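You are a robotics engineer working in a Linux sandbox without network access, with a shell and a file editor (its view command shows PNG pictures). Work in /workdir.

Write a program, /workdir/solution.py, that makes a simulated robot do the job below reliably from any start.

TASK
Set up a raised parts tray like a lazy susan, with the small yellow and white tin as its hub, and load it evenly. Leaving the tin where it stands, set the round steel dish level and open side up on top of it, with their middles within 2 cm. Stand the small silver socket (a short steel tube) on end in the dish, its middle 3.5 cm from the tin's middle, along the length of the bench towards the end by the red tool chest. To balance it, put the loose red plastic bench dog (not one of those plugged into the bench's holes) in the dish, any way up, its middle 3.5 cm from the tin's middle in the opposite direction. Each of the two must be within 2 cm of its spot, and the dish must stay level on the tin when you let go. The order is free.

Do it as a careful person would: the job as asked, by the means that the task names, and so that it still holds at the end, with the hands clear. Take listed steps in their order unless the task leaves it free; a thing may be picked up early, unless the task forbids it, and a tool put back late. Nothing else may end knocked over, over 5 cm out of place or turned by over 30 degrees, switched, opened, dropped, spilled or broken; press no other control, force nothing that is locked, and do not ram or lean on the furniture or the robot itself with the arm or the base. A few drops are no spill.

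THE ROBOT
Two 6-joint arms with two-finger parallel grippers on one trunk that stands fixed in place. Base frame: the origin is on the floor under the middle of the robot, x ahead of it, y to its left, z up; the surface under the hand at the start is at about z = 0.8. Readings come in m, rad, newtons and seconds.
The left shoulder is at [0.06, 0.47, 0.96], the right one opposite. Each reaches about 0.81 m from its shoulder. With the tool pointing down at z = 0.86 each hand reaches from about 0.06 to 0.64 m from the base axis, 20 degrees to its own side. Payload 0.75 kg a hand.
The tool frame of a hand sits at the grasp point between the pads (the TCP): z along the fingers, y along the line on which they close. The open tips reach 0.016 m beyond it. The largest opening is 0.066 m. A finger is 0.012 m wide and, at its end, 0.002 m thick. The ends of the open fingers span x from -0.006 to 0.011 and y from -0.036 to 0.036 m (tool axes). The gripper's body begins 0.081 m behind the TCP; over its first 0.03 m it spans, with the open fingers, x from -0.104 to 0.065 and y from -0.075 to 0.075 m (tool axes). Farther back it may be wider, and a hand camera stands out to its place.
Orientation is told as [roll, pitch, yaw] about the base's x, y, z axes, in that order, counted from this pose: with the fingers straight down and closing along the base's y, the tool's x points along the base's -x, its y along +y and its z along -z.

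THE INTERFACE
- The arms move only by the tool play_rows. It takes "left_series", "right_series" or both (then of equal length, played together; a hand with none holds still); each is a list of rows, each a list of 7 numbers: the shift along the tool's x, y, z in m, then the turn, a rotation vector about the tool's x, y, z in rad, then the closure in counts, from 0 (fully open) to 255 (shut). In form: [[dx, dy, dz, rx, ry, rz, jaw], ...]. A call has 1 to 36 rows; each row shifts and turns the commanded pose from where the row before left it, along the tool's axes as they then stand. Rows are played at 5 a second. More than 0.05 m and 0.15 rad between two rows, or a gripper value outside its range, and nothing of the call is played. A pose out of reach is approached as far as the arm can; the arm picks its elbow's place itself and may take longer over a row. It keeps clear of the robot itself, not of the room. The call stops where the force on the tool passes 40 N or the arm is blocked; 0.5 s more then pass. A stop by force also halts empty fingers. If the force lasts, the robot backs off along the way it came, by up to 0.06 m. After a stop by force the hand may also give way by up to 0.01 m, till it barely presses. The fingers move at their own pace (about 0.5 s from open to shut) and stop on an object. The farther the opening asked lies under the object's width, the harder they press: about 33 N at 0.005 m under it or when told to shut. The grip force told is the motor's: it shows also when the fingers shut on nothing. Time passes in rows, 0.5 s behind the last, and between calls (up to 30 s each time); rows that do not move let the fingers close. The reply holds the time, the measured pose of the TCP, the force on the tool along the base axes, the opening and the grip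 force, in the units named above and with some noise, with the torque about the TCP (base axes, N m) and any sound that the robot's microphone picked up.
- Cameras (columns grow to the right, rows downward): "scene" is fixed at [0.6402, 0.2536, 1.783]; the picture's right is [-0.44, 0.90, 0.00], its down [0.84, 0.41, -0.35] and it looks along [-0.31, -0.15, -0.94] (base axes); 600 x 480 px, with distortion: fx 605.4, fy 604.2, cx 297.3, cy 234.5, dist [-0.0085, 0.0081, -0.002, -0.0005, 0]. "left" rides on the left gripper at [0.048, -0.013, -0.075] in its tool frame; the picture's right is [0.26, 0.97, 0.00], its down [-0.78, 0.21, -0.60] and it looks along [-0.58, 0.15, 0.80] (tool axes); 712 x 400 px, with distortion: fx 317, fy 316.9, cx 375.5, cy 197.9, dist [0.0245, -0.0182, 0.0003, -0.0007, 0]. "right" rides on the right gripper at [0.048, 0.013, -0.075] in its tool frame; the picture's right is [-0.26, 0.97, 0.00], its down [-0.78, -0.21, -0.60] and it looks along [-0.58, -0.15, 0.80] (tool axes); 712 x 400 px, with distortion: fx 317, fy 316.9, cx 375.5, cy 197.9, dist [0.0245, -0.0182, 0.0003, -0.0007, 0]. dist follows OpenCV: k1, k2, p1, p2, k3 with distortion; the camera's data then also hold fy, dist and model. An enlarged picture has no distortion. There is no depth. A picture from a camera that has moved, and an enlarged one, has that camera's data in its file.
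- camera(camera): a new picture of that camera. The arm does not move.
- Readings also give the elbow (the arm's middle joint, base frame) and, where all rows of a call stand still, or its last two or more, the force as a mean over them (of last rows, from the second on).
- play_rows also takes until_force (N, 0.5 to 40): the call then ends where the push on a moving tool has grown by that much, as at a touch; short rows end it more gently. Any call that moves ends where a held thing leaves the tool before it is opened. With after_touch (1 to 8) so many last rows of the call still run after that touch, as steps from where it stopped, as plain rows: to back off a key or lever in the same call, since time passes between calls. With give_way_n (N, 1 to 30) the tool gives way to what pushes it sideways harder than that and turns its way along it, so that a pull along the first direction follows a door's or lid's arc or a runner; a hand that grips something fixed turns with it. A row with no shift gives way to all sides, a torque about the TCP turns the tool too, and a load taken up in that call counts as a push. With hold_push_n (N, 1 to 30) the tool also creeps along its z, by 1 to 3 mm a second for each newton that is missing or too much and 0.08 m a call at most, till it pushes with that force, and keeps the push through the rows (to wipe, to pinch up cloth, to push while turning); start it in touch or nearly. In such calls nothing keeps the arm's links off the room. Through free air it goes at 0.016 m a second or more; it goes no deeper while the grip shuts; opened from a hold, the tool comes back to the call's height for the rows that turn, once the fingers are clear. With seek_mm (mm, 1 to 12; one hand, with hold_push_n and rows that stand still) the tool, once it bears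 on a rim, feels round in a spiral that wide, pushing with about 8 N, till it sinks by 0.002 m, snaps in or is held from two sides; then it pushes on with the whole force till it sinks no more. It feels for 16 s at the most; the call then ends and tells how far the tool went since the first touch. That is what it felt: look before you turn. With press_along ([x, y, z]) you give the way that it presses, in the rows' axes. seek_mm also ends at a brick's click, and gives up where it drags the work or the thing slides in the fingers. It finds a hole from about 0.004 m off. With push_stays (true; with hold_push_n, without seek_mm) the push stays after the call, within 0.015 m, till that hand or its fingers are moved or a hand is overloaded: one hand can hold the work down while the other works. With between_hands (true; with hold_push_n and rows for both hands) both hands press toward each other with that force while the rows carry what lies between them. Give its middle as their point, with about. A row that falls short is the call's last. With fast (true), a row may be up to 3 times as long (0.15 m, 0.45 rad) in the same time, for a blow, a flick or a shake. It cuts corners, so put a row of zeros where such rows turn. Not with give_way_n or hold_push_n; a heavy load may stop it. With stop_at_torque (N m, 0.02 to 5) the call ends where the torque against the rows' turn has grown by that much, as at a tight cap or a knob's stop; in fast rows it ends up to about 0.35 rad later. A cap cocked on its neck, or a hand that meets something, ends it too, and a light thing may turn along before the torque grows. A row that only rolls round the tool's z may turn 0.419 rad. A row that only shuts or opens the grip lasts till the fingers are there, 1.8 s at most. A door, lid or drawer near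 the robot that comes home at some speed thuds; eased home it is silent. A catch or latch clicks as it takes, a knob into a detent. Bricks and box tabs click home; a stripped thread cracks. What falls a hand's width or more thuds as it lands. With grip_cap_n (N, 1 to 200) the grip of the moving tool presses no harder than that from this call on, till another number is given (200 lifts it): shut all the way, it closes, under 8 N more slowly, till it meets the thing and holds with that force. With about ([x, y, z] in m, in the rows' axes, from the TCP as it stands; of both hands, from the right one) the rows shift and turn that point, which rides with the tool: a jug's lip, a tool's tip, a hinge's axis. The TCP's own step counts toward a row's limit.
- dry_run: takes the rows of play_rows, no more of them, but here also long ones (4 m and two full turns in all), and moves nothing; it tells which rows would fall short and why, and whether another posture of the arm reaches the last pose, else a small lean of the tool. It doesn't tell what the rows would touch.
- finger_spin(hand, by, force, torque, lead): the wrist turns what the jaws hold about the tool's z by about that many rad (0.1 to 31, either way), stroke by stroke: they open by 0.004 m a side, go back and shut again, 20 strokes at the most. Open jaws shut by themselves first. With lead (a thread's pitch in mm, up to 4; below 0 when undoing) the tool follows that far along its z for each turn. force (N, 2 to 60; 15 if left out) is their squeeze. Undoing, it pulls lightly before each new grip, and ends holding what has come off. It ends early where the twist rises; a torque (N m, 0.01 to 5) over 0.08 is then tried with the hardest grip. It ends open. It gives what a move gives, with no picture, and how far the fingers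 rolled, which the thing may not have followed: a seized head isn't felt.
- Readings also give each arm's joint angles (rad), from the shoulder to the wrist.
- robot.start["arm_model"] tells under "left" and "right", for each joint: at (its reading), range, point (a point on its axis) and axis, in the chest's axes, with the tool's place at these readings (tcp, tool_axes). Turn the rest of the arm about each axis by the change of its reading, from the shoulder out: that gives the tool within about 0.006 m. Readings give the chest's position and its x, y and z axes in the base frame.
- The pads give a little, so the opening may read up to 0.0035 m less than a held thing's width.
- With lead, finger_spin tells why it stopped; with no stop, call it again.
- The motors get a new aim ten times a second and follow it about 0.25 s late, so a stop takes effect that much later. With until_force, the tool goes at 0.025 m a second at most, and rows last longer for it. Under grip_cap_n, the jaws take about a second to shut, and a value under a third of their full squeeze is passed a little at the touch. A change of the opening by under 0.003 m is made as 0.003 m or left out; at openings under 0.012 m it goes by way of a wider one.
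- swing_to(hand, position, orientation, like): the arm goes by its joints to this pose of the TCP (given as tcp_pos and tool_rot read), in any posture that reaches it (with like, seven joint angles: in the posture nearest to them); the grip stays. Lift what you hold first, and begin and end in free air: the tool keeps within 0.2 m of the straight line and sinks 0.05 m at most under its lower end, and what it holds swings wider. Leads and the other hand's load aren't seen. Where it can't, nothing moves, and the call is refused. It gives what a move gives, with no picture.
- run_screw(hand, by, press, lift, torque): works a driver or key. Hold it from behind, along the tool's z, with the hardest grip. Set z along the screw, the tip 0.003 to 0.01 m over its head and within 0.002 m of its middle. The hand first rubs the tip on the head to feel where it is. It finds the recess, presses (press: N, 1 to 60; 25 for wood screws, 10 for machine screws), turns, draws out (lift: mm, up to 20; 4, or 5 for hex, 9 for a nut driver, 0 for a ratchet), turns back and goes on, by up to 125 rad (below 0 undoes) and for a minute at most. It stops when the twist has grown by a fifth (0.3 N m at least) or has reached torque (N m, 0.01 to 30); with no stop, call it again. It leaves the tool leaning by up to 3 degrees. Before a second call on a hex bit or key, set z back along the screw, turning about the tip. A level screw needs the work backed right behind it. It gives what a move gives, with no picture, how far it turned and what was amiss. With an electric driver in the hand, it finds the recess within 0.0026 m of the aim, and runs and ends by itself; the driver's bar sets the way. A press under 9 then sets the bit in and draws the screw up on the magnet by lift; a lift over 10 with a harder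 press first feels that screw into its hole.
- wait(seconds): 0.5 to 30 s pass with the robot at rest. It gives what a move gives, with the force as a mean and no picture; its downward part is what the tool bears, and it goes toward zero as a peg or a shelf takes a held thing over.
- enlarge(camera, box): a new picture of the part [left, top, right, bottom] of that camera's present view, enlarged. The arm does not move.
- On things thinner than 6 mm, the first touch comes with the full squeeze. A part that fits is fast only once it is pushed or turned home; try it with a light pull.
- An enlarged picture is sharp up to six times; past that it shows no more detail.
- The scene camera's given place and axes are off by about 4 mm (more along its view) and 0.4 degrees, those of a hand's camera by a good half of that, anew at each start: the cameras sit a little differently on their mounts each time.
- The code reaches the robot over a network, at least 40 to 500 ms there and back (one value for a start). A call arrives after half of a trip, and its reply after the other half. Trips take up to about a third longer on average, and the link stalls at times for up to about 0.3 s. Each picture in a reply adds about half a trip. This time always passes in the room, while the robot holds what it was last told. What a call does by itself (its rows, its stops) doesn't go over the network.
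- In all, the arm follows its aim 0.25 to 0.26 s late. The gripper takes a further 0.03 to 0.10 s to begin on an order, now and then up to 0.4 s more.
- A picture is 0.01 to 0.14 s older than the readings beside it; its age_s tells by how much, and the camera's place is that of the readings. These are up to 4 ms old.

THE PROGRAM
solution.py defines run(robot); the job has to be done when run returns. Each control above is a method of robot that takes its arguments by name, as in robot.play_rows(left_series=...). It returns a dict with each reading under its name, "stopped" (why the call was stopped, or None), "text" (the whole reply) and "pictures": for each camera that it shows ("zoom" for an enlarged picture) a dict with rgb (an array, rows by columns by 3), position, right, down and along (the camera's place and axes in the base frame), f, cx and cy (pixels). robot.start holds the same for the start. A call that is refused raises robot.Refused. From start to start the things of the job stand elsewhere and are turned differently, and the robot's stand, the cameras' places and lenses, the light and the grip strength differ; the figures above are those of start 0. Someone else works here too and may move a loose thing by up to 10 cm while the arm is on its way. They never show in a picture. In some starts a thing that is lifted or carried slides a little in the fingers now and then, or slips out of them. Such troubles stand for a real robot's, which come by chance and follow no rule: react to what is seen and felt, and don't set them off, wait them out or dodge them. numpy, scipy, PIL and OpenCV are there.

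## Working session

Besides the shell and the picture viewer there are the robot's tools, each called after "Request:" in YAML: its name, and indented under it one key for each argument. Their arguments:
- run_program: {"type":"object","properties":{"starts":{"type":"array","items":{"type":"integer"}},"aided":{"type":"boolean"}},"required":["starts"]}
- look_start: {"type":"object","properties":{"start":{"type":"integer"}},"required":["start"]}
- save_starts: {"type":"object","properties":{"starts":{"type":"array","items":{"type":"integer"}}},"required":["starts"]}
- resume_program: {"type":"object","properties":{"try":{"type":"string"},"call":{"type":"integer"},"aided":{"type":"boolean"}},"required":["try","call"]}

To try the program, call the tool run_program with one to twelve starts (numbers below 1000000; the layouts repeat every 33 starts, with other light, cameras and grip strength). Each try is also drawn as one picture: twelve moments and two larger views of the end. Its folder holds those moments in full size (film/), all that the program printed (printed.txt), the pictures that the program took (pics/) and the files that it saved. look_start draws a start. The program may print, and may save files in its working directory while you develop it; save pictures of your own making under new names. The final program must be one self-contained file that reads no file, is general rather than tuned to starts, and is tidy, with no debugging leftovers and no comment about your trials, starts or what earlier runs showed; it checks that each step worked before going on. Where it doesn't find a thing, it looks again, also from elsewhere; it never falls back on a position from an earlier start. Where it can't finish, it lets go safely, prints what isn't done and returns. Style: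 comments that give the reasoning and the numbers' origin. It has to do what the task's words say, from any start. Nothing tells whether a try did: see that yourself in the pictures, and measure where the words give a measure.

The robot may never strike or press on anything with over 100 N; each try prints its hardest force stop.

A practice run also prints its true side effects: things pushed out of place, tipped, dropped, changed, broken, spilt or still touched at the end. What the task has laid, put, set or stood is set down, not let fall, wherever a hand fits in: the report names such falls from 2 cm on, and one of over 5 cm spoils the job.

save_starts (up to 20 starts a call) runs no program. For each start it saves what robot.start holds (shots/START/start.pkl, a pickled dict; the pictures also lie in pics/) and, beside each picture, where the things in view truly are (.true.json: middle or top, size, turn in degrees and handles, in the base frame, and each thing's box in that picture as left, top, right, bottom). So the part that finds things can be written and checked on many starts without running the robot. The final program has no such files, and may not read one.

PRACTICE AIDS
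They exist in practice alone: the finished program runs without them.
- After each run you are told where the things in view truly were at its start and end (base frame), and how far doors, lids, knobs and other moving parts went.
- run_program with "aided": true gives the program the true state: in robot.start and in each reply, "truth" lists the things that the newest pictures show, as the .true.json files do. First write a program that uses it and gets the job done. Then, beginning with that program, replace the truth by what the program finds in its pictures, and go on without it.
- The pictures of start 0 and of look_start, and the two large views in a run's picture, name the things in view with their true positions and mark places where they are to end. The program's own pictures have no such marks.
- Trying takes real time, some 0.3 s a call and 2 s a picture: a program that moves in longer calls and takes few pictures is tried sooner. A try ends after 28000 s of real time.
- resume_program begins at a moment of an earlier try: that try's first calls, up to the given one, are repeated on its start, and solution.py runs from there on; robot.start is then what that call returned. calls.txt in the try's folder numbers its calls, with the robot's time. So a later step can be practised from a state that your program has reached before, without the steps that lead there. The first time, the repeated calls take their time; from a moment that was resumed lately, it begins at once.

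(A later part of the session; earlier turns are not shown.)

View /tmp/s32.png

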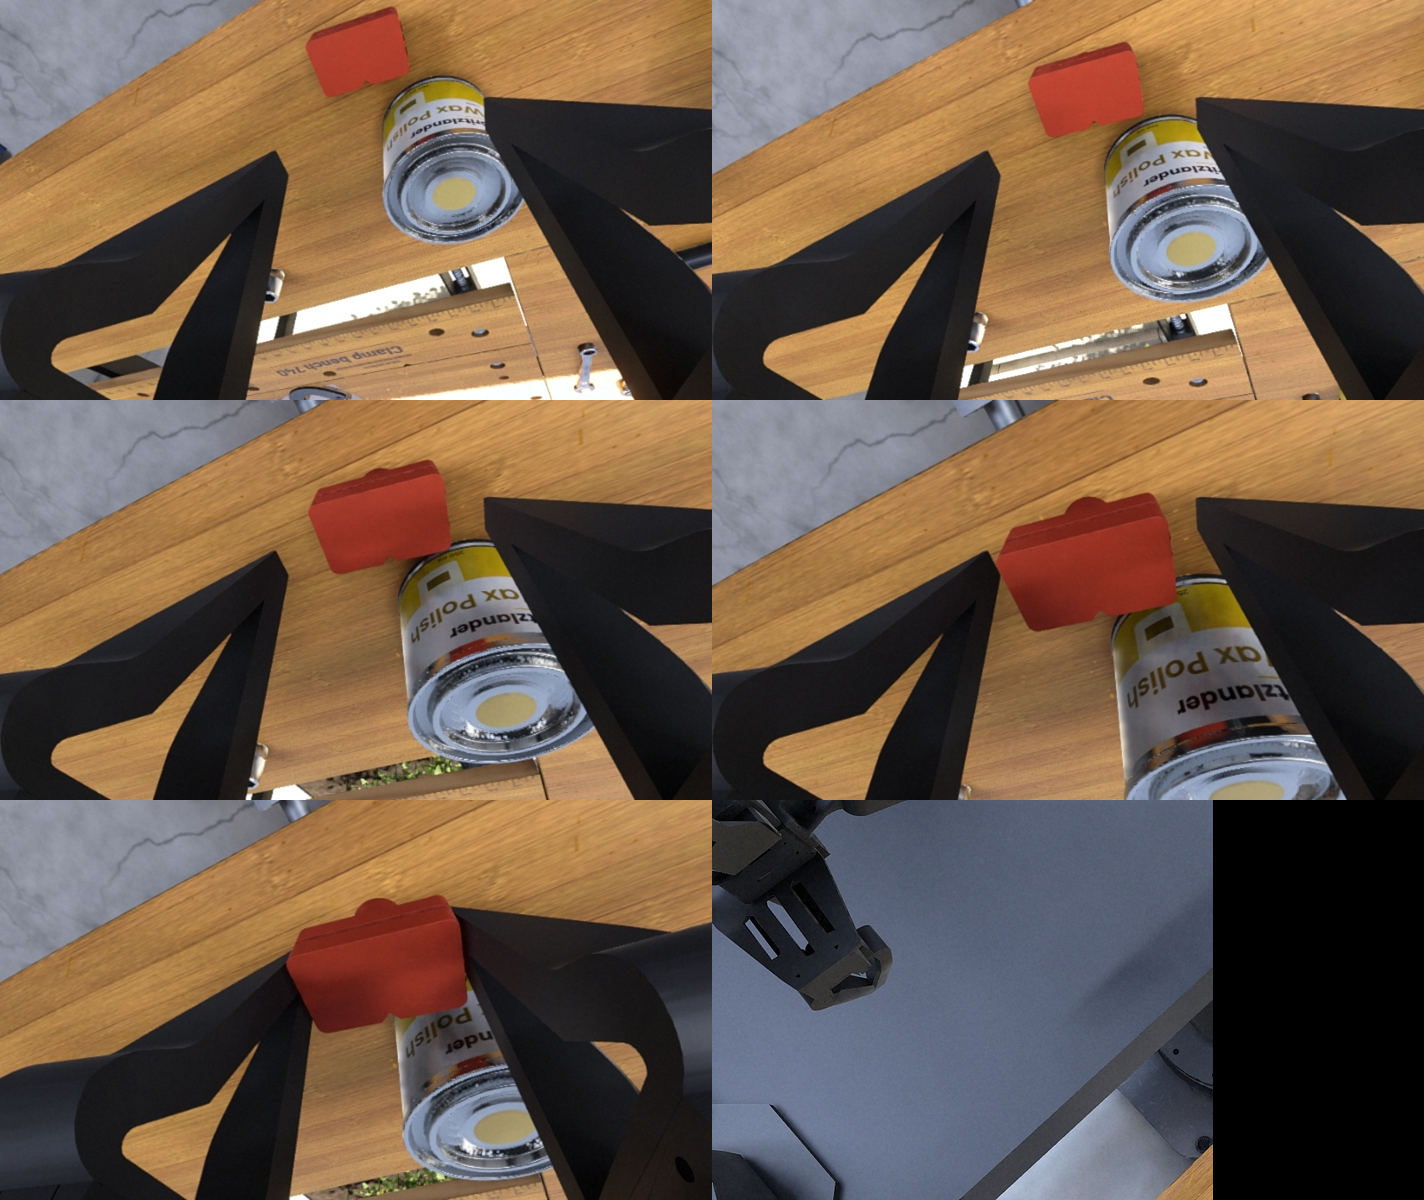

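```bash
cd /workdir && cat src/3_*.py src/4_*.py
```

```text
class Hand:
    """One arm: its geometry, its moves, and its camera.

    Its six angles are the azimuth, the upper arm's lean from the vertical, the elbow's bend,
    the forearm's roll, the wrist's pitch and the tool's spin. Angles are those that the
    motors read; poses are true ones, in the map's frame.
    """

    # The arm's errors are an offset of each joint and a shift of the map against the base.
    # How large they may be at first, and how much they may change from look to look:
    FIRST_DOUBT = np.array([20, 15, 15, 50, 30, 50, 10, 10, 4]) / 1000
    DRIFT = np.array([2, 2, 2, 5, 5, 5, 0.5, 0.5, 0.5]) / 1000

    def __init__(self, robot, side, grain):
        self.robot, self.side, self.grain = robot, side, grain
        points = np.array(robot.start["arm_model"][side]["point"]) + robot.start["chest position"]
        self.shoulder = points[1]
        self.upper, self.fore = np.linalg.norm(points[[3, 5]] - points[[1, 3]], axis=1)
        self.errors, self.doubt = np.zeros(9), np.diag(self.FIRST_DOUBT ** 2)
        self.located = False             # whether the last look was matched to the map
        self.sag = np.zeros(6)           # what the joints trail beyond the usual, as under a load
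        self.jaw = 0
        self.held = None                 # the thing in the fingers, in the tool's frame
        self.failures = []               # grasps that did not work out
        self.take(robot.start)
        self.aim = self.forward(self.joints)         # the commanded pose

        # The camera sits some 2 mm off its given place; the fingertips in its picture tell how.
        view = View(robot.start["pictures"][side])
        view.pose = self.forward(self.joints).relative(view.pose)
        tips = [fingertip_outline(self.opening, finger) for finger in (1, -1)]
        shift, fit = search(lambda shifts, fineness: np.mean(
            [view.support(tip + shifts[:, None], 4 ** (1 - fineness))[0] for tip in tips], 0), np.full(3, 0.003), 12, 600)
        self.mount = view.pose.shifted(-shift * (fit > 0.45))

    def take(self, reply):
        axes = Rotation.from_euler("xyz", reply[self.side + "_tool_rot"]).as_matrix() @ FINGERS_DOWN
        self.joints = self.inverse([Pose(np.array(reply[self.side + "_tcp_pos"], float), axes)])[0]
        self.motors = reply[self.side + "_joint angles"]
        self.opening = reply[self.side + "_width"]
        self.squeeze = reply[self.side + "_finger_force"]

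    def forward(self, angles):
        """The tool's pose for a flawless arm."""
        upper, fore = Rotation.from_euler("ZY", [angles[:2], [angles[0], angles[1] + angles[2]]]).as_matrix()
        axes = fore @ Rotation.from_euler("ZYZ", angles[3:]).as_matrix()
        return Pose(self.shoulder + self.upper * upper[:, 2] + self.fore * fore[:, 2] + WRIST * axes[:, 2], axes)

    def inverse(self, poses, shift=0):
        """A flawless arm's angles for each pose; its elbow is straight for those out of reach."""
        places, axes = stacked(poses)
        wrist = places - shift - WRIST * axes[:, :, 2] - self.shoulder
        azimuth = np.arctan2(wrist[:, 1], wrist[:, 0])
        bend = np.arccos(np.clip((np.sum(wrist ** 2, 1) - self.upper ** 2 - self.fore ** 2)
                                 / (2 * self.upper * self.fore), -1, 1))
        lean = (np.arctan2(apart(wrist, 0), wrist[:, 2])
                - np.arctan2(self.fore * np.sin(bend), self.upper + self.fore * np.cos(bend)))
        forearm = Rotation.from_euler("ZY", np.stack([azimuth, lean + bend], -1))
        return np.column_stack([azimuth, lean, bend, (forearm.inv() * Rotation.from_matrix(axes)).as_euler("ZYZ")])

    def pose_with(self, errors):
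        return self.forward(self.joints + errors[:6]).shifted(errors[6:])

    @property
    def pose(self):
        return self.pose_with(self.errors)

    def angles(self, poses):
        return self.inverse(poses, self.errors[6:]) - self.errors[:6]

    def strain(self, poses):
        """For each pose: 0 in an easy posture, rising to 1 at the edge of what the arm can do.

        The edges are the joints' ranges; a straight wrist, near which the arm sticks; and an elbow
        bent by under 0.45 rad, where its friction alone reads as the 40 N that stop a move.
        """
        _, lean, bend, roll, pitch, spin = self.angles(poses).T
        return np.max([0 * lean, (lean - 1.2) / 0.2, (0.9 - bend) / 0.45, (bend - 2.5) / 0.3, (np.abs(roll) - 0.9) / 0.8,
                       (0.6 - pitch) / 0.35, (pitch - 1.9) / 0.25, (np.abs(spin) - 2.2) / 0.7], 0)

    def play(self, rows):
        """Play rows; a stop by force, a blocked arm or a lost load ends the step."""
        for first in range(0, len(rows), 36):
            reply = self.robot.play_rows(**{self.side + "_series": rows[first:first + 36]})
            self.take(reply)
            if reply["stopped"]:
                self.aim = self.forward(self.joints)
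                raise Setback(f"the {self.side} arm was stopped: {reply['stopped']}")

    def swing(self, goal):
        """Go to a pose in free air. Unlike rows, this sets the commanded pose outright."""
        self.aim, self.sag = self.forward(self.angles([goal])[0]), np.zeros(6)
        self.take(self.robot.swing_to(
            hand=self.side, position=self.aim.place.tolist(), like=list(self.motors),
            orientation=Rotation.from_matrix(self.aim.axes @ FINGERS_DOWN).as_euler("xyz").tolist()))

    def dead_band(self, angles):
        """The middle and half width of the range of command minus reading in which each joint stays put.

        Measured by moving each joint to and fro; the shoulder's weight and friction grow with the reach.
        """
        reach = self.upper * np.sin(angles[1]) + self.fore * np.sin(angles[1] + angles[2])
        return (np.array([0, 6 - 65 * reach, -8, 0, 0, 0]) / 1000 + self.sag,
                np.array([2.5, 4 + 37 * reach, 10, 4, 6, 3]) / 1000)

    def rows_to(self, angles, seconds=0.0):
        """Rows that take the command to these angles, each within the limits of 0.05 m and 0.15 rad."""
        goal = self.forward(angles)
        shift, twist = self.aim.to_local(goal.place), turn_vector(self.aim.axes.T @ goal.axes)
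        count = int(max(5 * seconds, np.linalg.norm(shift) / 0.048, np.linalg.norm(twist) / 0.145)) + 1
        self.aim = goal
        return [[*(shift @ turn(twist * k / count) / count).tolist(), *(twist / count).tolist(), self.jaw]
                for k in range(count)]

    def follow(self, poses, speed, learn=0.6):
        """Go through poses at about this speed, with each joint's command ahead by its dead band."""
        now, rows = self.joints, []
        lead = self.inverse([self.aim])[0] - now
        for angles in self.angles(poses):
            middle, half = self.dead_band(angles)
            way = np.sign(angles - now) * (np.abs(angles - now) > 0.002)      # the encoders' step is 1.5 mrad
            lead = np.where(way, middle + way * half, np.clip(lead, middle - half, middle + half))
            rows = rows or self.rows_to(now + lead)          # take up the slack first, so that all joints start together
            before, now = now, np.where(way, angles, now)
            rows += self.rows_to(now + lead, np.linalg.norm(self.forward(now).place - self.forward(before).place) / speed)
        self.play(rows)
        self.sag = np.clip(self.sag + learn * np.abs(way) * (now - self.joints), -0.03, 0.03)

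    def move(self, goal, speed):
        """A short straight move, made good until it is within 2.5 mm; each move scatters by about 1 mm."""
        for _ in range(3):
            self.follow([goal], speed)
            if np.linalg.norm(self.pose.place - goal.place) < 0.0025:
                return

    def set_openings(self, *openings):
        """Put the fingers at these openings, one a row; the opening is linear in the counts.

        First the command goes to the middle of each dead band. At the band's edge a joint creeps
        on by half a millimetre a second, and a hand that presses down would drop as it opens.
        """
        self.sag = np.zeros(6)
        rows = self.rows_to(self.joints + self.dead_band(self.joints)[0])
        for opening in openings:
            self.jaw = int(np.clip(np.rint(255 * (1 - opening / WIDEST)), 0, 255))
            rows.append([0, 0, 0, 0, 0, 0, self.jaw])
        self.play(rows)

    def grip(self, width):
        """Close in 4 mm steps, so that the first finger to touch slides the thing over and does not tip it.

        The last 13 mm go in one step: small steps there leave a thin wall in a weak grip.
        """
        self.set_openings(*np.arange(self.opening - 0.004, max(width - 0.002, 0.013), -0.004), 0)

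    def let_go(self):
        self.held = None
        self.set_openings(*self.opening + np.linspace(PLAY / 4, PLAY, 4))

    @property
    def grips(self):
        """Whether the fingers squeeze something; the thinnest thing, the dish's wall, reads 2 mm."""
        return self.jaw == 255 and self.opening > 0.001

    def look(self):
        """A picture; where its wood matches the map, it also corrects the arm's pose."""
        view = View(self.robot.camera(camera=self.side)["pictures"][self.side])
        view.pose = self.mount
        for finger in (1, -1):
            for hull in finger_hulls(self.opening, finger):
                view.hide(hull)
        view.pose = self.pose.carry(self.mount)
        # The pose is known to a degree or so once the arm was located, and to 6 degrees before.
        camera = self.grain.locate(view, (0.02, 0.004)) if self.located else None
        for spin in (0, -0.06, 0.06, -0.12, 0.12):
            if camera is None:
                guess = self.pose.carry(Pose(np.zeros(3), turn(spin * UP))).carry(self.mount)
                camera = self.grain.locate(view.seen_from(guess), (0.06, 0.02))
        self.located = camera is not None
        if self.located:
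            view.pose = camera
            self.correct(camera.carry(self.mount.inverse()))
        return view

    def correct(self, true):
        """Share a measured pose out among the arm's errors (a step of a Kalman filter)."""
        def misses(errors):
            pose = self.pose_with(errors)
            return np.r_[pose.place - true.place, WRIST * turn_vector(pose.axes @ true.axes.T)]

        self.doubt = self.doubt + np.diag(self.DRIFT ** 2)
        for _ in range(3):
            slopes = approx_fprime(self.errors, misses, 1e-6)
            gain = self.doubt @ slopes.T @ np.linalg.inv(slopes @ self.doubt @ slopes.T + 1e-8 * np.eye(6))
            self.errors = self.errors - gain @ misses(self.errors)
        self.doubt -= gain @ slopes @ self.doubt
YAWS = np.arange(24) * np.pi / 12
HOVER = 0.09                         # an approach begins this far back from the grasp
# A carried thing stays low, but so far over all else that it may slide in the fingers and still pass.
CLEARANCE = {"dish": 0.045, "socket": 0.025, "dog": 0.025}
PLATFORM_FRONT, PLATFORM_TOP = 0.22, 0.85       # the slab that carries the arms
MID_BOARD = 0.39, 0.44               # this strip is about 10 cm from the bench's edge and from the vice's gap
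LAYING = 10                          # the cost of laying the socket down; any way to stand it costs less


@dataclass
class Grasp:
    tool: Pose
    width: float                     # of the thing between the fingers
    play: float = PLAY

    @property
    def opening(self):
        return min(WIDEST, self.width + self.play)


def holds(load):
    """Where a load has two faces for the fingers: the point midway, the level line through both, and their distance."""
    axis = load.axes[:, 2]
    across = turn(np.outer(YAWS[:12], UP))[:, 0] if load.lean < 0.5 else [unit(np.cross(UP, axis))]
    if load.name == "socket":
        found = [(load.place, line, 2 * SOCKET_RADIUS) for line in across] + [(load.place, axis, SOCKET_HEIGHT)]
    else:
        # The peg is taken 9 mm from its end, which keeps the fingers' edges off the head.
        head, peg = load.to_world([HEAD_MIDDLE, UP * (0.009 - DOG_HEIGHT / 2)])
        found = [(head, load.axes[:, 0], HEAD[0]), (head, load.axes[:, 1], HEAD[1]), (load.place, axis, DOG_HEIGHT)]
        found += [(peg, line, 2 * PEG_RADIUS) for line in across if axis[2] < 0.1]
    return [(middle, line, width) for middle, line, width in found if abs(line[2]) < 0.25]


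def grasps(thing):
    """Ways to pinch a thing, at all turns that suit its shape and at several tilts.

    They are deep, so that a thing which slides a little is still held. But the tips, 5 mm beyond
    the pinch and 10 mm wide, stay 5 mm over the surface below, or 3 mm for a thing that lies low.
    """
    if thing.name == "dish":
        # Across the wall and along its slope.
        wall = np.array([0, FLOOR_RADIUS + SHEET / 2 + 0.01 * np.tan(WALL_SLOPE), FLOOR_HEIGHT + 0.01 - DISH_HEIGHT / 2])
        pinches = [thing.carry(Pose(turn(yaw * UP) @ (wall * [1, side, 1]), attitude(yaw, tilt, -side * WALL_SLOPE)))
                   for yaw in YAWS for side in (1, -1) for tilt in np.radians([-15, 0, 15, 30])]
        return [Grasp(pinch.carry(Pose(-PINCH)), SHEET) for pinch in pinches]
    options = []
    for middle, line, width in holds(thing):
        shut, height = hand_points(width), middle[2] - thing.foot
        for half, tilt in itertools.product((-np.pi / 2, np.pi / 2), np.radians([-45, -30, -15, 0, 10, 20, 28, 36, 45, 52])):
            depth = min(0.008, height - (0.01 if height > 0.012 else 0.008 + 0.0025 * abs(tilt)))
            tool = Pose(middle, attitude(np.arctan2(line[1], line[0]) + half, tilt)).carry(Pose(depth * UP - PINCH))
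            if thing.distance(tool.to_world(shut)).min() > -0.001:       # nothing wider is between the fingers
                options += [Grasp(tool, width), Grasp(tool, width, PLAY / 2)]
    return options


def ways_up(held):
    """A held thing's own directions that may point up once it is set down."""
    if held.name == "dish":
        return [UP]
    if held.name == "socket":
        return [UP, unit(-held.axes[2] * [1, 1, 0])]         # standing, or lying with the hand above it
    return [turn(half * UP) @ turn(rest).T @ UP for rest in RESTS["dog"] for half in (0, np.pi)]


def set_downs(held, spot):
    """Tool poses that put a held thing on a spot, a point on the surface below its middle."""
    tools = []
    for up in {tuple(np.round(up, 6) + 0) for up in ways_up(held)}:
        now = FINGERS_DOWN @ held.axes @ up
        if now[2] > np.cos(np.radians(55)):
            level = turn(unit(np.cross(now, UP)) * np.arccos(min(1.0, now[2]))) @ FINGERS_DOWN
            thing = Pose(np.zeros(3), level).carry(held)
            offset = thing.place * [1, 1, 0] + thing.foot * UP
            tools += [Pose(spot - yawed @ offset, yawed @ level) for yawed in turn(np.outer(YAWS, UP))]
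    return tools


def nearest_set_down(held, spot, tool):
    return min(set_downs(held, spot), key=tool.angle_to, default=tool)


def gaps(points, things):
    """From each point to the nearest of the bench, the robot's platform and these things."""
    platform = np.maximum(points[..., 0] - PLATFORM_FRONT, points[..., 2] - PLATFORM_TOP)
    return np.min([points[..., 2] - BENCH, platform] + [thing.distance(points) for thing in things], 0)


def pose_costs(hand, tools, opening, things):
    """How awkward it is to work at each pose; infinite if out of reach or without room.

    The costs are in rough units of risk: 1 for the edge of the arm's reach, for a tilt of
    40 degrees, or for a part of the hand that all but touches something.
    """
    strain = np.max([hand.strain([change(tool) for tool in tools]) for change in (
        lambda tool: tool, lambda tool: tool.shifted(0.03 * UP), lambda tool: tool.backed(HOVER))], 0)
    costs = np.full(len(tools), np.inf)
    able = np.flatnonzero(strain < 1)
    if len(able):
        places, axes = stacked([tools[i] for i in able])
        points = hand_points(opening)
        room = np.min([gaps(placed(points - back * UP, places, axes), things) for back in (0, 0.015, 0.04)], 0)
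        # The hand's body needs 8 mm more than the fingers do, and keeps 45 mm over the bench
        # where it can: the tools that lie about there are lower than that.
        room[:, -len(BODY):] -= 0.008
        low = ramp(placed(BODY, places, axes)[..., 2].min(1), BENCH + 0.045, BENCH + 0.015)
        tight = np.sum(ramp(room[:, points[:, 2] <= 0], 0.016, 0.002) ** 2, 1) / 12      # the tips are meant to be near
        tilt = np.arccos(np.clip(-axes[:, 2, 2], -1, 1))
        costs[able] = np.where(room.min(1) > 0.001, strain[able] ** 2 + (tilt / 0.7) ** 2 + tight + low, np.inf)
    return costs


def route(hand, start, end, held, opening, things, bow=1.0):
    """Poses from start to end that rise no more than needed to clear things.

    Seen from above, the wrist goes straight, which keeps it within reach. The tool's slant
    changes evenly and apart from its yaw, so that a carried thing stays upright. Where it can, that
    thing keeps low and over the middle of the board, so that it stays on the bench if it falls.
    bow: the share of the swerve to that middle that is made; it is cut down where it strains the arm.
    """
    ends = []
    for pose, angles in zip((start, end), hand.angles([start, end])):
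        _, _, z, w = Rotation.from_matrix(pose.axes @ FINGERS_DOWN).as_quat()
        yaw, near = 2 * np.arctan2(z, w), angles[0] - angles[5]
        yaw = near + (yaw - near + np.pi) % (2 * np.pi) - np.pi          # the way round that the spin allows
        ends.append(np.r_[pose.backed(WRIST).place, yaw, turn_vector(turn(-yaw * UP) @ pose.axes @ FINGERS_DOWN)])
    change = np.abs(ends[1] - ends[0])
    count = int(max(np.linalg.norm(change[:3]) / 0.02, change[3:].sum() / 0.12)) + 2
    way = [Pose(x[:3], turn(x[3] * UP) @ turn(x[4:]) @ FINGERS_DOWN).backed(-WRIST) for x in np.linspace(*ends, count)]

    # The hand keeps 3 cm from everything, as it cuts corners at speed. Fingers that hold a thing stay lower.
    points = hand_points(opening)
    margins = np.r_[np.full(len(points) - len(BODY), 0.015 if held else 0.03), np.full(len(BODY), 0.025 if held else 0.03)]
    need = np.zeros(count)
    if held:
        carried = [pose.carry(held) for pose in way]
        places, feet = stacked(carried)[0], np.array([thing.foot for thing in carried])
        leeway = np.minimum(apart(places, places[0]), apart(places, places[-1]))
        inward = bow * np.clip(np.clip(places[:, 0], *MID_BOARD) - places[:, 0], -leeway, leeway)
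        excess = feet - feet[[0, -1]].min()
        way = [pose.shifted([shift, 0, -height]) for pose, shift, height in zip(way, inward, excess)]
        need[[0, -1]] = excess[[0, -1]]
        margins = np.r_[margins, np.full(len(skin(held.name)), CLEARANCE[held.name] - 0.001)]
        points = np.vstack([points, held.to_world(skin(held.name))])
    lifts = np.arange(0, 0.2, 0.01)
    cloud = placed(points, *stacked(way))
    blocked = np.array([(gaps(cloud + lift * UP, things) < margins).any(1) for lift in lifts])
    need = np.maximum(need, np.max(blocked * (lifts[:, None] + 0.01), 0))
    # Rise a step early and sink a step late, and by no more than 3 cm a step.
    steps = np.abs(np.arange(count) - np.arange(count)[:, None])
    need = np.max(need - 0.03 * np.maximum(steps - 1, 0), 1)
    way = [pose.shifted(lift * UP) for pose, lift in zip(way, need)] + [end]
    if held and bow and hand.strain(way).max() > 0.6:
        return route(hand, start, end, held, opening, things, bow - 0.5)
    return way


def skin(name):
    """Points all over a thing, no more than 15 mm or so apart."""
    parts = [np.reshape(part, (2, -1, 3)) for part in PARTS[name]]
    return np.vstack([np.linspace(*part, 4).reshape(-1, 3) for part in parts])


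def best_set_down(hand, start, held, spot, things, width, limit=np.inf):
    """The cheapest tool pose that stands a held thing on a spot, and its cost; (None, inf) if none is under limit."""
    tools = set_downs(held, spot)
    if tools:
        places, axes = stacked(tools)
        turning = np.abs(hand.angles(tools) - hand.angles([start]))[:, 3:].sum(1)
        costs = pose_costs(hand, tools, min(WIDEST, width + PLAY), things) + 0.05 * turning
        # Just before it lands, the thing itself must have 3 mm of room.
        costs[gaps(placed(held.to_world(skin(held.name)), places + 0.006 * UP, axes), things).min(1) < 0.003] = np.inf
        if held.name == "socket":
            # A fallen socket is stood up by a hand that comes from its hexagon's side. Where none can, it is first
            # laid on the bench with that end 0.7 rad off the way to the shoulder: straight on, the wrist would be too.
            hexagon = (axes @ held.axes)[:, :, 2]
            off = np.arccos(np.clip(hexagon @ unit((hand.shoulder - spot) * [1, 1, 0]), -1, 1))
            laying = np.inf if spot[2] > BENCH else LAYING + 3 * np.abs(off - 0.7)
            costs += np.where(hexagon[:, 2] > 0.5, 0, laying)
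        for i in np.argsort(costs)[:3]:
            above = tools[i].shifted(CLEARANCE[held.name] * UP)
            if costs[i] < limit and hand.strain(route(hand, start, above, held, width, things)).max() < 1.1:
                return tools[i], costs[i]
    return None, np.inf


def grasp_costs(hand, thing, things):
    """A hand's feasible grasps on a thing, as (cost, grasp), cheapest first."""
    options = grasps(thing)
    # Only for tight places: half the play, a lying dog by its peg, far from its weight, or the socket by its open ends.
    costs = np.array([1.0 * (grasp.play < PLAY) + thing.lean * (grasp.width == 2 * PEG_RADIUS)
                      + 3 * (grasp.width == SOCKET_HEIGHT) for grasp in options])
    for opening in {grasp.opening for grasp in options}:
        alike = [i for i, grasp in enumerate(options) if grasp.opening == opening]
        costs[alike] += pose_costs(hand, [options[i].tool for i in alike], opening, things + [thing]) + 10 * opening
    costs += 0.05 * np.abs(hand.angles([grasp.tool for grasp in options]) - hand.joints)[:, 3:].sum(1)
    for failure in hand.failures:        # what did not work is tried differently the next time
        if np.linalg.norm(failure.tool.place - thing.place) < 0.08:
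            costs += [0.5 * ramp(failure.tool.angle_to(grasp.tool), 0.8, 0) for grasp in options]
    return [(costs[i], options[i]) for i in np.argsort(costs) if costs[i] < np.inf]


@dataclass
class Plan:
    hand: Hand
    thing: Thing
    grasp: Grasp
    spot: np.ndarray
    release: Pose                    # the tool's pose as it lets go there
    cost: float

    @property
    def result(self):
        return self.release.carry(self.grasp.tool.relative(self.thing))


def best_plan(hands, thing, spot, things):
    """The cheapest way for one of these hands to take a thing to a spot, or None."""
    best = None
    for hand in hands:
        for cost, grasp in grasp_costs(hand, thing, things)[:60]:
            limit = (best.cost if best else np.inf) - cost
            if limit > 0:
                held = grasp.tool.relative(thing)
                tool, more = best_set_down(hand, grasp.tool.shifted(0.02 * UP), held, spot, things, grasp.width, limit)
                if tool:
                    best = Plan(hand, thing, grasp, spot, tool, cost + more)
    return best
```

```bash
cd /workdir && cat src/5_*.py
```

```text
# The robot stands at the bench's long edge, and the red tool chest is at the end on its left.
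TO_CHEST = np.array([0.0, 1.0, 0.0])
OFFSETS = {"dish": 0 * TO_CHEST, "socket": SPOT_RADIUS * TO_CHEST, "dog": -SPOT_RADIUS * TO_CHEST}
LOADS = ("dog", "socket")            # in this order: a falling socket could knock the light dog off the bench
HIGH = BENCH + 0.17                  # a TCP at this height passes over the loaded dish on the tin
BOTH_REACH = np.array([0.25, 0, BENCH])          # the nearer to this, the better both hands get at a place
SAFE_SLIDE = 0.015                   # after more than this, the pads hold a thing by little but its edge
ROUNDS = 18                          # the job takes 4 to 7 when nothing goes wrong


class Survey:
    """Where the four things are, and the ways to find that out."""

    def __init__(self, robot):
        self.robot = robot
        self.overview = View(robot.start["pictures"]["scene"])
        self.grain = GrainMap()
        self.hands = [Hand(robot, side, self.grain) for side in ("left", "right")]
        self.things = {}                 # each thing as last seen
        self.close_ups = {}              # the picture in which it was last found
        self.fixtures = None             # where the bench was grey and red at first, but for the four things
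        self.random = np.random.default_rng(0)

    def others(self, name):
        return [thing for thing in self.things.values() if thing.name != name]

    def travel(self, hand, goal, speed=0.2):
        things = self.others(hand.held.name if hand.held else None)
        hand.follow(route(hand, hand.pose, goal, hand.held, hand.opening, things), speed)

    def park(self, hand):
        """Fold an arm back over the platform, out of the scene camera's view and the other arm's way."""
        inward = -np.sign(hand.shoulder[1])
        rest = Pose(hand.shoulder + [0, 0.25 * inward, 0.09], attitude(inward * np.pi / 2))
        if apart(hand.pose.place, rest.place) > 0.04:
            if self.things or hand.pose.place[2] < HIGH:
                self.travel(hand, rest)
            hand.swing(rest)

    def enlarge(self, centre, factor):
        size = np.array([self.overview.width, self.overview.height])
        box = np.rint(size / factor)
        corner = np.clip(np.rint(centre - box / 2), 0, size - box)
        return View(self.robot.enlarge(camera="scene", box=[int(v) for v in (*corner, *corner + box)])["pictures"]["zoom"])

    def close_up(self, name, place):
        return self.enlarge(self.overview.project(place), 3.5 if name == "dish" else 6)

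    def tiles(self):
        """Threefold enlargements of the bench within reach; they also go into the grain map."""
        size = np.array([self.overview.width, self.overview.height])
        views = []
        for i, j in np.ndindex(3, 3):
            pixels = (np.array(list(np.ndindex(5, 5))) / 4 + (i, j)) * size / 3
            x, y, _ = self.overview.on_level(pixels, BENCH).T
            if np.any((x > 0.28) & (x < 0.7) & (np.abs(y) < 0.65)):
                views.append(self.enlarge(pixels.mean(0), 2.9))
                self.grain.add(views[-1])
        return views

    def peer(self, place, unlike=None):
        """A hand's picture of a place from 0.2 m to one side, low enough to see under the raised dish.

        The view is mostly along the bench, where there is wood to match; chance varies it from
        time to time. unlike: an earlier view, from which this one is to differ by 60 degrees.
        """
        tools = [Pose(turn(yaw * UP) @ [-0.2, 0, HIGH] + place * [1, 1, 0], attitude(yaw)) for yaw in YAWS]
        costs = np.array([hand.strain(tools) for hand in self.hands]) ** 2 + 0.5 * np.abs(np.cos(YAWS))
        if unlike:
            costs += 2 * (apart(stacked(tools)[0], place + 0.2 * unit((unlike.pose.place - place) * [1, 1, 0])) < 0.2)
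        side, index = np.unravel_index(np.argmin(costs + 0.15 * self.random.random(costs.shape)), costs.shape)
        hand = self.hands[side]
        hand.set_openings(WIDEST)
        self.travel(hand, tools[index])
        view = hand.look()
        self.park(hand)
        if hand.located:
            self.grain.add(view)
        return view

    def support_under(self, name, view, near):
        """The height of the surface that a thing seen towards near stands on."""
        below = self.things.get({"dish": "tin", "tin": None}.get(name, "dish"))
        if below:
            height = below.top if name == "dish" else below.foot + FLOOR_HEIGHT
            if apart(view.on_level(view.project(near), height + 0.02), below.place) < DISH_RADIUS:
                return height
        return BENCH

    def is_fixture(self, name, place):
        """Whether something else of this thing's colour was there from the first: a hole, a pen, a crank."""
        cell = np.abs(SEARCH_X - place[0]).argmin(), np.abs(SEARCH_Y - place[1]).argmin()
        return self.fixtures is not None and self.fixtures[int(name == "dog")][cell]

    def is_possible(self, thing):
        """Fixtures, the dog's peg and the dish's wall all have edges like the socket's; it cannot be inside them."""
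        if thing.name != "socket":
            return True
        core = thing.to_world(rod(0.004, -0.01, 0.01))
        return (all(other.distance(core).min() > 0 for other in self.others("socket"))
                and (thing.is_raised or not self.is_fixture("socket", thing.place)))

    def candidates(self, name, tiles, side_views):
        """Fits of a thing wherever it may be, at ever greater effort, each with its picture."""
        def closely(places):
            for place in places:
                view = self.close_up(name, place)
                yield fit_resting(name, [view], place, self.support_under(name, view, place), 0.005), view

        def new(views, count):
            return [place for place in sightings(name, views) if not self.is_fixture(name, place)][:count]

        yield from closely(new(tiles(), 6))
        if name == "socket" and "dish" in self.things:
            yield from closely(sockets_in(self.things["dish"], self.close_ups["dish"], 4))
        # From the side, something beyond the bench may pass for a thing on it; a second view tells them apart.
        for view in side_views():
            for place in new([view], 2):
                support = self.support_under(name, view, place)
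                thing = fit_resting(name, [view], place, support, 0.005)
                if thing.certainty > 0:
                    yield fit_resting(name, [view, self.peer(thing.place, view)], thing.place, support, 0.005), view

    def find(self, name, tiles, side_views):
        """A thing where it was last seen or put, if the picture bears that out; else the best fit anywhere."""
        best = faint = None
        if name in self.things:
            last = self.things[name]
            view = self.close_ups[name] = self.close_up(name, last.place)
            same = refine_resting(last, [view], 0.004)
            best = fit_resting(name, [view], last.place, self.support_under(name, view, last.place), 0.005)
            # From one side, the dog on its peg and on its head look much alike; so a change must fit clearly better.
            if apart(same.place, last.place) < 0.015 and same.fit > best.fit - 0.06:
                if same.certainty > 0:
                    return same
                faint = same if same.certainty > -0.5 else None      # will do if it is nowhere else
            if not self.is_possible(best):
                best = None
            elif best.certainty > 1:
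                return best
        for thing, view in self.candidates(name, tiles, side_views):
            if self.is_possible(thing) and (not best or thing.certainty > best.certainty):
                best, self.close_ups[name] = thing, view
                if best.certainty > 1:
                    break
        return best if best and best.certainty > 0 else faint

    def check_tin(self):
        """Measure the tin under the dish, from the side; where it can't be made out, the last measure stands."""
        dish = self.things["dish"]
        view = self.peer(dish.place)
        guesses = [self.things["tin"]] + [Thing.resting("tin", place, BENCH) for place in dish.place + ring(0.015, 0, 6)[1:]]
        tin = max((refine(guess, [view], (0.006, 0.006, 0), rate=rate_tin_foot) for guess in guesses),
                  key=lambda tin: tin.fit)
        if tin.fit > 0.6 and apart(tin.place, self.things["tin"].place) > 0.004:
            self.things["tin"] = tin

    def survey(self):
        """Find all four things afresh; one that is nowhere to be seen is forgotten."""
        tiles = functools.cache(self.tiles)
        side_views = functools.cache(lambda: [self.peer(np.array([0.45, y, BENCH])) for y in (-0.5, -0.17, 0.17, 0.5)])
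        for name in ("dish", "tin", "dog", "socket"):
            if name == "tin" and "dish" in self.things and self.things["dish"].is_raised:
                continue                 # it is under the dish
            thing = self.find(name, tiles, side_views)
            self.things.pop(name, None)
            if thing:
                self.things[name] = thing
        if len(self.things) == 4 and self.fixtures is None:
            for tile, thing in itertools.product(tiles(), self.things.values()):
                tile.hide(thing.points)
            maps = colours(tiles(), level_grid(SEARCH_X, SEARCH_Y, BENCH + LOAD_HEIGHT))
            self.fixtures = [blur(colour, 1) > 0.5 for colour in maps[:2]]


class Job(Survey):
    """The choice of each next move, and the handling."""

    def __init__(self, robot):
        super().__init__(robot)
        self.tin_checked = False         # whether the tin was measured since the dish came onto it
        self.stuck = set()               # loads that no hand could get at while the dish was up
        self.unset = set()               # things that were lifted and not set down since; a fall doesn't count

    def spot(self, name):
        """Where a thing belongs: the point of the tin's top or the dish's floor under its middle."""
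        tin = self.things["tin"]
        return tin.place + OFFSETS[name] + UP * (TIN_HEIGHT / 2 + (name != "dish") * FLOOR_HEIGHT)

    def is_done(self, name):
        """Whether a thing is at its spot, with 6 mm of the tolerance kept for the error of measuring it."""
        if name not in self.things or "tin" not in self.things or name in self.unset:
            return False
        thing, spot = self.things[name], self.spot(name)
        return (apart(thing.place, spot) < TOLERANCE - 0.006 and abs(thing.foot - spot[2]) < 0.01
                and (name == "dog" or thing.lean < 0.1))

    def left_to_do(self):
        return [name for name in ("dish",) + LOADS if not self.is_done(name)]

    # Choosing the next move

    def raised_dish(self):
        return Thing.resting("dish", self.spot("dish"), self.spot("dish")[2])

    def is_hidden(self, places):
        """Whether the dish, when it is on the tin, hides each of these places from the scene camera."""
        dish = self.raised_dish()
        return apart(self.overview.on_level(self.overview.project(places), dish.top), dish.place) < DISH_RADIUS

    def free_spots(self, name, near):
        """Spots of bare wood in plain view, 7 cm apart and with 4 cm of room round a thing; the nearest first."""
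        radius = DISH_RADIUS if name == "dish" else 0.035
        spots = level_grid(np.arange(0.3, 0.53, 0.02), np.arange(-0.56, 0.57, 0.02), BENCH).reshape(-1, 3)
        discs = spots[:, None] + np.vstack([ring(r, 0) for r in np.linspace(0, radius, 4)])
        keep = (self.grain.is_wood(discs).mean(1) > 0.97) & ~self.is_hidden(discs).any(1)
        for thing in self.others(name) + [self.raised_dish()]:
            keep &= apart(spots, thing.place) > radius + 0.04 + apart(thing.points, thing.place).max()
        chosen = []
        for spot in sorted(spots[keep], key=lambda spot: apart(spot, near)):
            if all(apart(spot, other) > 0.07 for other in chosen):
                chosen.append(spot)
        return chosen

    def plan_aside(self, name):
        """The cheapest move that takes a thing down to the bench."""
        thing = self.things[name]
        plans = [best_plan(self.hands, thing, spot, self.others(name)) for spot in self.free_spots(name, thing.place)[:10]]
        return min(filter(None, plans), key=lambda plan: plan.cost, default=None)

    def plan_for(self, name):
        """The next move that brings a thing towards its spot: straight there, or to a better place on the bench."""
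        if name not in self.things:
            return None
        thing, spot, later = self.things[name], self.spot(name), self.others(name)
        must_move = False
        if name != "dish" and not self.is_done("dish"):
            later = [self.raised_dish() if other.name == "dish" else other for other in later]
            must_move = name in self.stuck or self.is_hidden(thing.place + ring(0.03, 0)).any()
        best = None if must_move else best_plan(self.hands, thing, spot, later)
        # Handling a thing once more counts as 1, and no way by the bench comes under 2.5 in all.
        least = best.cost if best else np.inf
        for tried, halt in enumerate(self.free_spots(name, BOTH_REACH)):
            if best and (least < 2.5 or tried >= 6):
                break
            first = best_plan(self.hands, thing, halt, self.others(name))
            if first:
                # Where the spot is not one more move away, a place counts by how well the thing is taken up there.
                second = best_plan(self.hands, first.result, spot, later)
                again = None if second else best_plan(self.hands, first.result, halt, self.others(name))
                rest = second.cost if second else 2 * LAYING + again.cost if again and again.cost < LAYING else np.inf
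                cost = first.cost + 1 + rest
                if cost < least:
                    best, least = first, cost
        return best

    def moves(self):
        """The moves that could come next, best first; None for one that no hand can make.

        The dish goes up before the loads, but after any load that has to change places on the bench.
        If a load ends up hidden or out of reach beside the raised dish, the dish comes down again.
        It is only ever moved after it was emptied.
        """
        in_dish = [name for name in LOADS if name in self.things and self.things[name].is_raised]
        plans = {name: self.plan_for(name) for name in LOADS if not self.is_done(name)}
        if self.is_done("dish"):
            self.stuck = {name for name in plans if not plans[name]}
            yield from (plans.get(name) for name in in_dish)
            if not self.stuck:
                yield from plans.values()
        yield from (self.plan_aside(name) for name in in_dish)
        yield from (plan for plan in plans.values() if plan and plan.spot[2] == BENCH)
        if self.is_done("dish"):
            yield self.plan_aside("dish")
        elif not self.stuck:
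            yield self.plan_for("dish")

    def next_plan(self):
        missing = [name for name in PARTS if name not in self.things]
        plan = "tin" not in missing and "dish" not in missing and next(filter(None, self.moves()), None)
        if not plan:
            raise Setback(f"the {missing[0]} is not to be seen" if missing else "no hand can make the next move")
        self.stuck.discard(plan.thing.name)
        return plan

    # Handling

    def confirm(self, thing, view):
        """Fit a resting thing to a new picture; it must still be where it was, and about as plain to see."""
        sight_lines = np.linspace(view.pose.place, thing.points, 40)[:-2]
        for other in self.others(thing.name):
            if not thing.is_raised and other.distance(sight_lines).min() < 0.001:
                view.hide(other.points)
        seen = refine_resting(thing, [view], 0.003)
        if seen.fit < 0.65 * thing.fit or apart(seen.place, thing.place) > 0.01:
            raise Setback(f"the {thing.name} is not where it was")
        self.things[thing.name] = seen
        return seen

    def pick(self, plan):
        """Take the thing up; returns the plan as it stands after the hand's own look at the thing."""
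        hand, name = plan.hand, plan.thing.name
        hand.failures.append(plan.grasp)             # until it has worked
        hand.set_openings(WIDEST)
        self.travel(hand, plan.grasp.tool.backed(HOVER))
        view = hand.look()
        if not hand.errors.any():
            raise Setback(f"the {hand.side} hand's picture does not match the bench")

        # Seen from two sides, the way the thing rests is certain; and the arm's errors are now known.
        thing = fit_resting(name, [self.close_ups[name], view], plan.thing.place, plan.thing.foot, 0.003)
        thing = self.confirm(replace(thing, fit=max(thing.fit, 0.8 * plan.thing.fit)), view)
        hand.failures.pop()
        plan = best_plan([hand], thing, plan.spot, self.others(name)) or replace(plan, cost=np.inf)
        hand.failures.append(plan.grasp)
        if plan.cost == np.inf:
            raise Setback(f"the {hand.side} hand cannot take the {name}")

        grip = thing.relative(plan.grasp.tool)
        hand.set_openings(plan.grasp.opening)
        self.travel(hand, plan.grasp.tool.backed(0.06), 0.1)
        for distance in (0.03, 0):
            thing = self.confirm(thing, hand.look())
            hand.move(thing.carry(grip).backed(distance), 0.05)
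        thing = self.confirm(thing, hand.look())
        if np.linalg.norm(hand.pose.place - thing.carry(grip).place) > 0.003:
            hand.move(thing.carry(grip), 0.03)

        hand.grip(plan.grasp.width)
        if not hand.grips or abs(hand.opening - plan.grasp.width) > 0.006:
            raise Setback(f"the fingers have not closed on the {name}")
        # The fingers have slid it along their closing line, to the middle.
        held = hand.pose.relative(thing)
        hand.held = held.shifted(held.carry(grip).to_world(PINCH) * [0, -1, 0])
        hand.failures.pop()
        self.unset.add(name)
        hand.follow([hand.pose.shifted(0.02 * UP)], 0.05)
        self.check_hold(hand, SAFE_SLIDE)
        return plan

    def check_hold(self, hand, allowed=np.inf):
        """See that the thing is still held, and whether it has slid down or turned between the fingers.

        The dark socket does not show well enough in the fingers for that; lowering it by touch allows for a slide.
        """
        name = hand.held.name
        if not hand.grips:
            raise Setback(f"the {name} has slipped out")
        views = [hand.look()]
        if name == "socket":
            return
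        thing, pinch = hand.pose.carry(hand.held), hand.pose.carry(Pose(PINCH))
        if name == "dish":
            views.append(self.close_up(name, thing.place))
        still = refine(thing, views, (0.0008, 0.0008, 0.0008), (0.01, 0.01, 0.01), pinch, 6)
        down = unit(pinch.axes[:, 1] * pinch.axes[2, 1] - UP)         # along the pads
        droop = 0.08 if name == "dish" else 0.02
        slid = max((refine(thing.shifted(slide * down), views, (0.003, 0.001, 0.004), (droop, 0.1, 0.02), pinch, 12)
                    for slide in (0, 0.012)), key=lambda thing: thing.fit)
        seen = slid if slid.fit > still.fit + 0.04 else still
        hand.held = hand.pose.relative(seen)
        if np.linalg.norm(seen.place - thing.place) > allowed:
            raise Setback(f"the {name} has slid too far in the fingers, and needs a new grip")

    def way_down(self, hand, spot):
        return best_set_down(hand, hand.pose, hand.held, spot, self.others(hand.held.name), hand.opening)[0]

    def set_down(self, hand, spot, planned):
        """Set the held thing down on a spot, in the best way for the hold as it is, or else as planned."""
        name = hand.held.name
        tool = self.way_down(hand, spot) or nearest_set_down(hand.held, spot, planned)

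        # Halt short of the spot and before the climb, to see how the thing is held. The climb is then made in one go.
        speed = 0.12 if name == "dish" else 0.2
        way = route(hand, hand.pose, tool.shifted(CLEARANCE[name] * UP), hand.held, hand.opening, self.others(name))
        carried = [pose.carry(hand.held) for pose in way]
        halt = max((i for i, thing in enumerate(carried) if apart(thing.place, spot) > 0.13 and thing.foot < BENCH + 0.06),
                   default=0)
        if halt:
            hand.follow(way[:halt + 1], speed)
            self.check_hold(hand, SAFE_SLIDE if spot[2] > BENCH else np.inf)
        if name == "dish" and spot[2] > BENCH:
            # The arm may hide the tin now, but bare wood in its place is a sure sign.
            view = self.close_up("tin", spot)
            if view.sample(view.wood, (spot + ring(0.025, 0))[None]).mean() > 0.5:
                raise Setback("the tin is not where it was")
        tool = nearest_set_down(hand.held, spot, tool)
        self.travel(hand, tool.shifted(CLEARANCE[name] * UP), speed)
        self.check_hold(hand)
        tool = nearest_set_down(hand.held, spot, tool)
        hand.move(tool.shifted(0.018 * UP), 0.04)
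        hand.look()
        tool = nearest_set_down(hand.held, spot, tool)

        # In free air the hand keeps within 3 mm of its aim; 4.5 mm behind it, the thing rests with a few newtons.
        for height in np.arange(0.014, -0.023, -0.003):
            hand.follow([tool.shifted(height * UP)], 0.02, learn=0)
            if hand.pose.place[2] > tool.place[2] + height + 0.0045:
                break
        else:
            raise Setback(f"the {name} finds nothing to rest on")
        self.things[name] = tool.carry(hand.held)
        self.unset.discard(name)
        self.withdraw(hand)

    def withdraw(self, hand):
        """Let go of whatever rests between the fingers, and draw them back along their length."""
        if hand.grips:
            hand.let_go()
        if hand.pose.place[2] < HIGH:
            hand.follow([hand.pose.backed(distance) for distance in (0.01, 0.03, 0.06)], 0.06)

    def clear_hands(self):
        """Put a thing that is still held on the bench, or else back where it was, and park both arms."""
        for hand in self.hands:
            if hand.held and hand.grips:
                thing = self.things[hand.held.name]
                origin = thing.place * [1, 1, 0] + thing.foot * UP
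                spots = (spot for spot in self.free_spots(thing.name, hand.pose.place) if self.way_down(hand, spot))
                self.set_down(hand, next(spots, origin), thing.carry(hand.held.inverse()))
            hand.held = None
            if hand.pose.place[2] < BENCH + 0.13 or hand.grips:
                self.withdraw(hand)
            self.park(hand)

    def run(self):
        idle = 0                         # rounds in a row in which no move was to be found
        for rounds_left in reversed(range(ROUNDS)):
            try:
                self.clear_hands()
                self.survey()
                if self.is_done("dish") and not self.tin_checked:
                    self.check_tin()
                    self.tin_checked = True
                if not self.left_to_do() or not rounds_left or idle == 2:
                    break
                idle += 1
                plan = self.next_plan()
                idle = 0
                self.tin_checked = plan.thing.name != "dish" and self.is_done("dish")
                plan = self.pick(plan)
                self.set_down(plan.hand, plan.spot, plan.release)
            except (Setback, self.robot.Refused) as setback:
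                print(f"Setback: {setback}.")
        if self.left_to_do():
            print(f"Not done: the {' and the '.join(self.left_to_do())}.")
        else:
            print("The dish is on the tin, with the socket and the dog at their spots.")


def run(robot):
    Job(robot).run()
```

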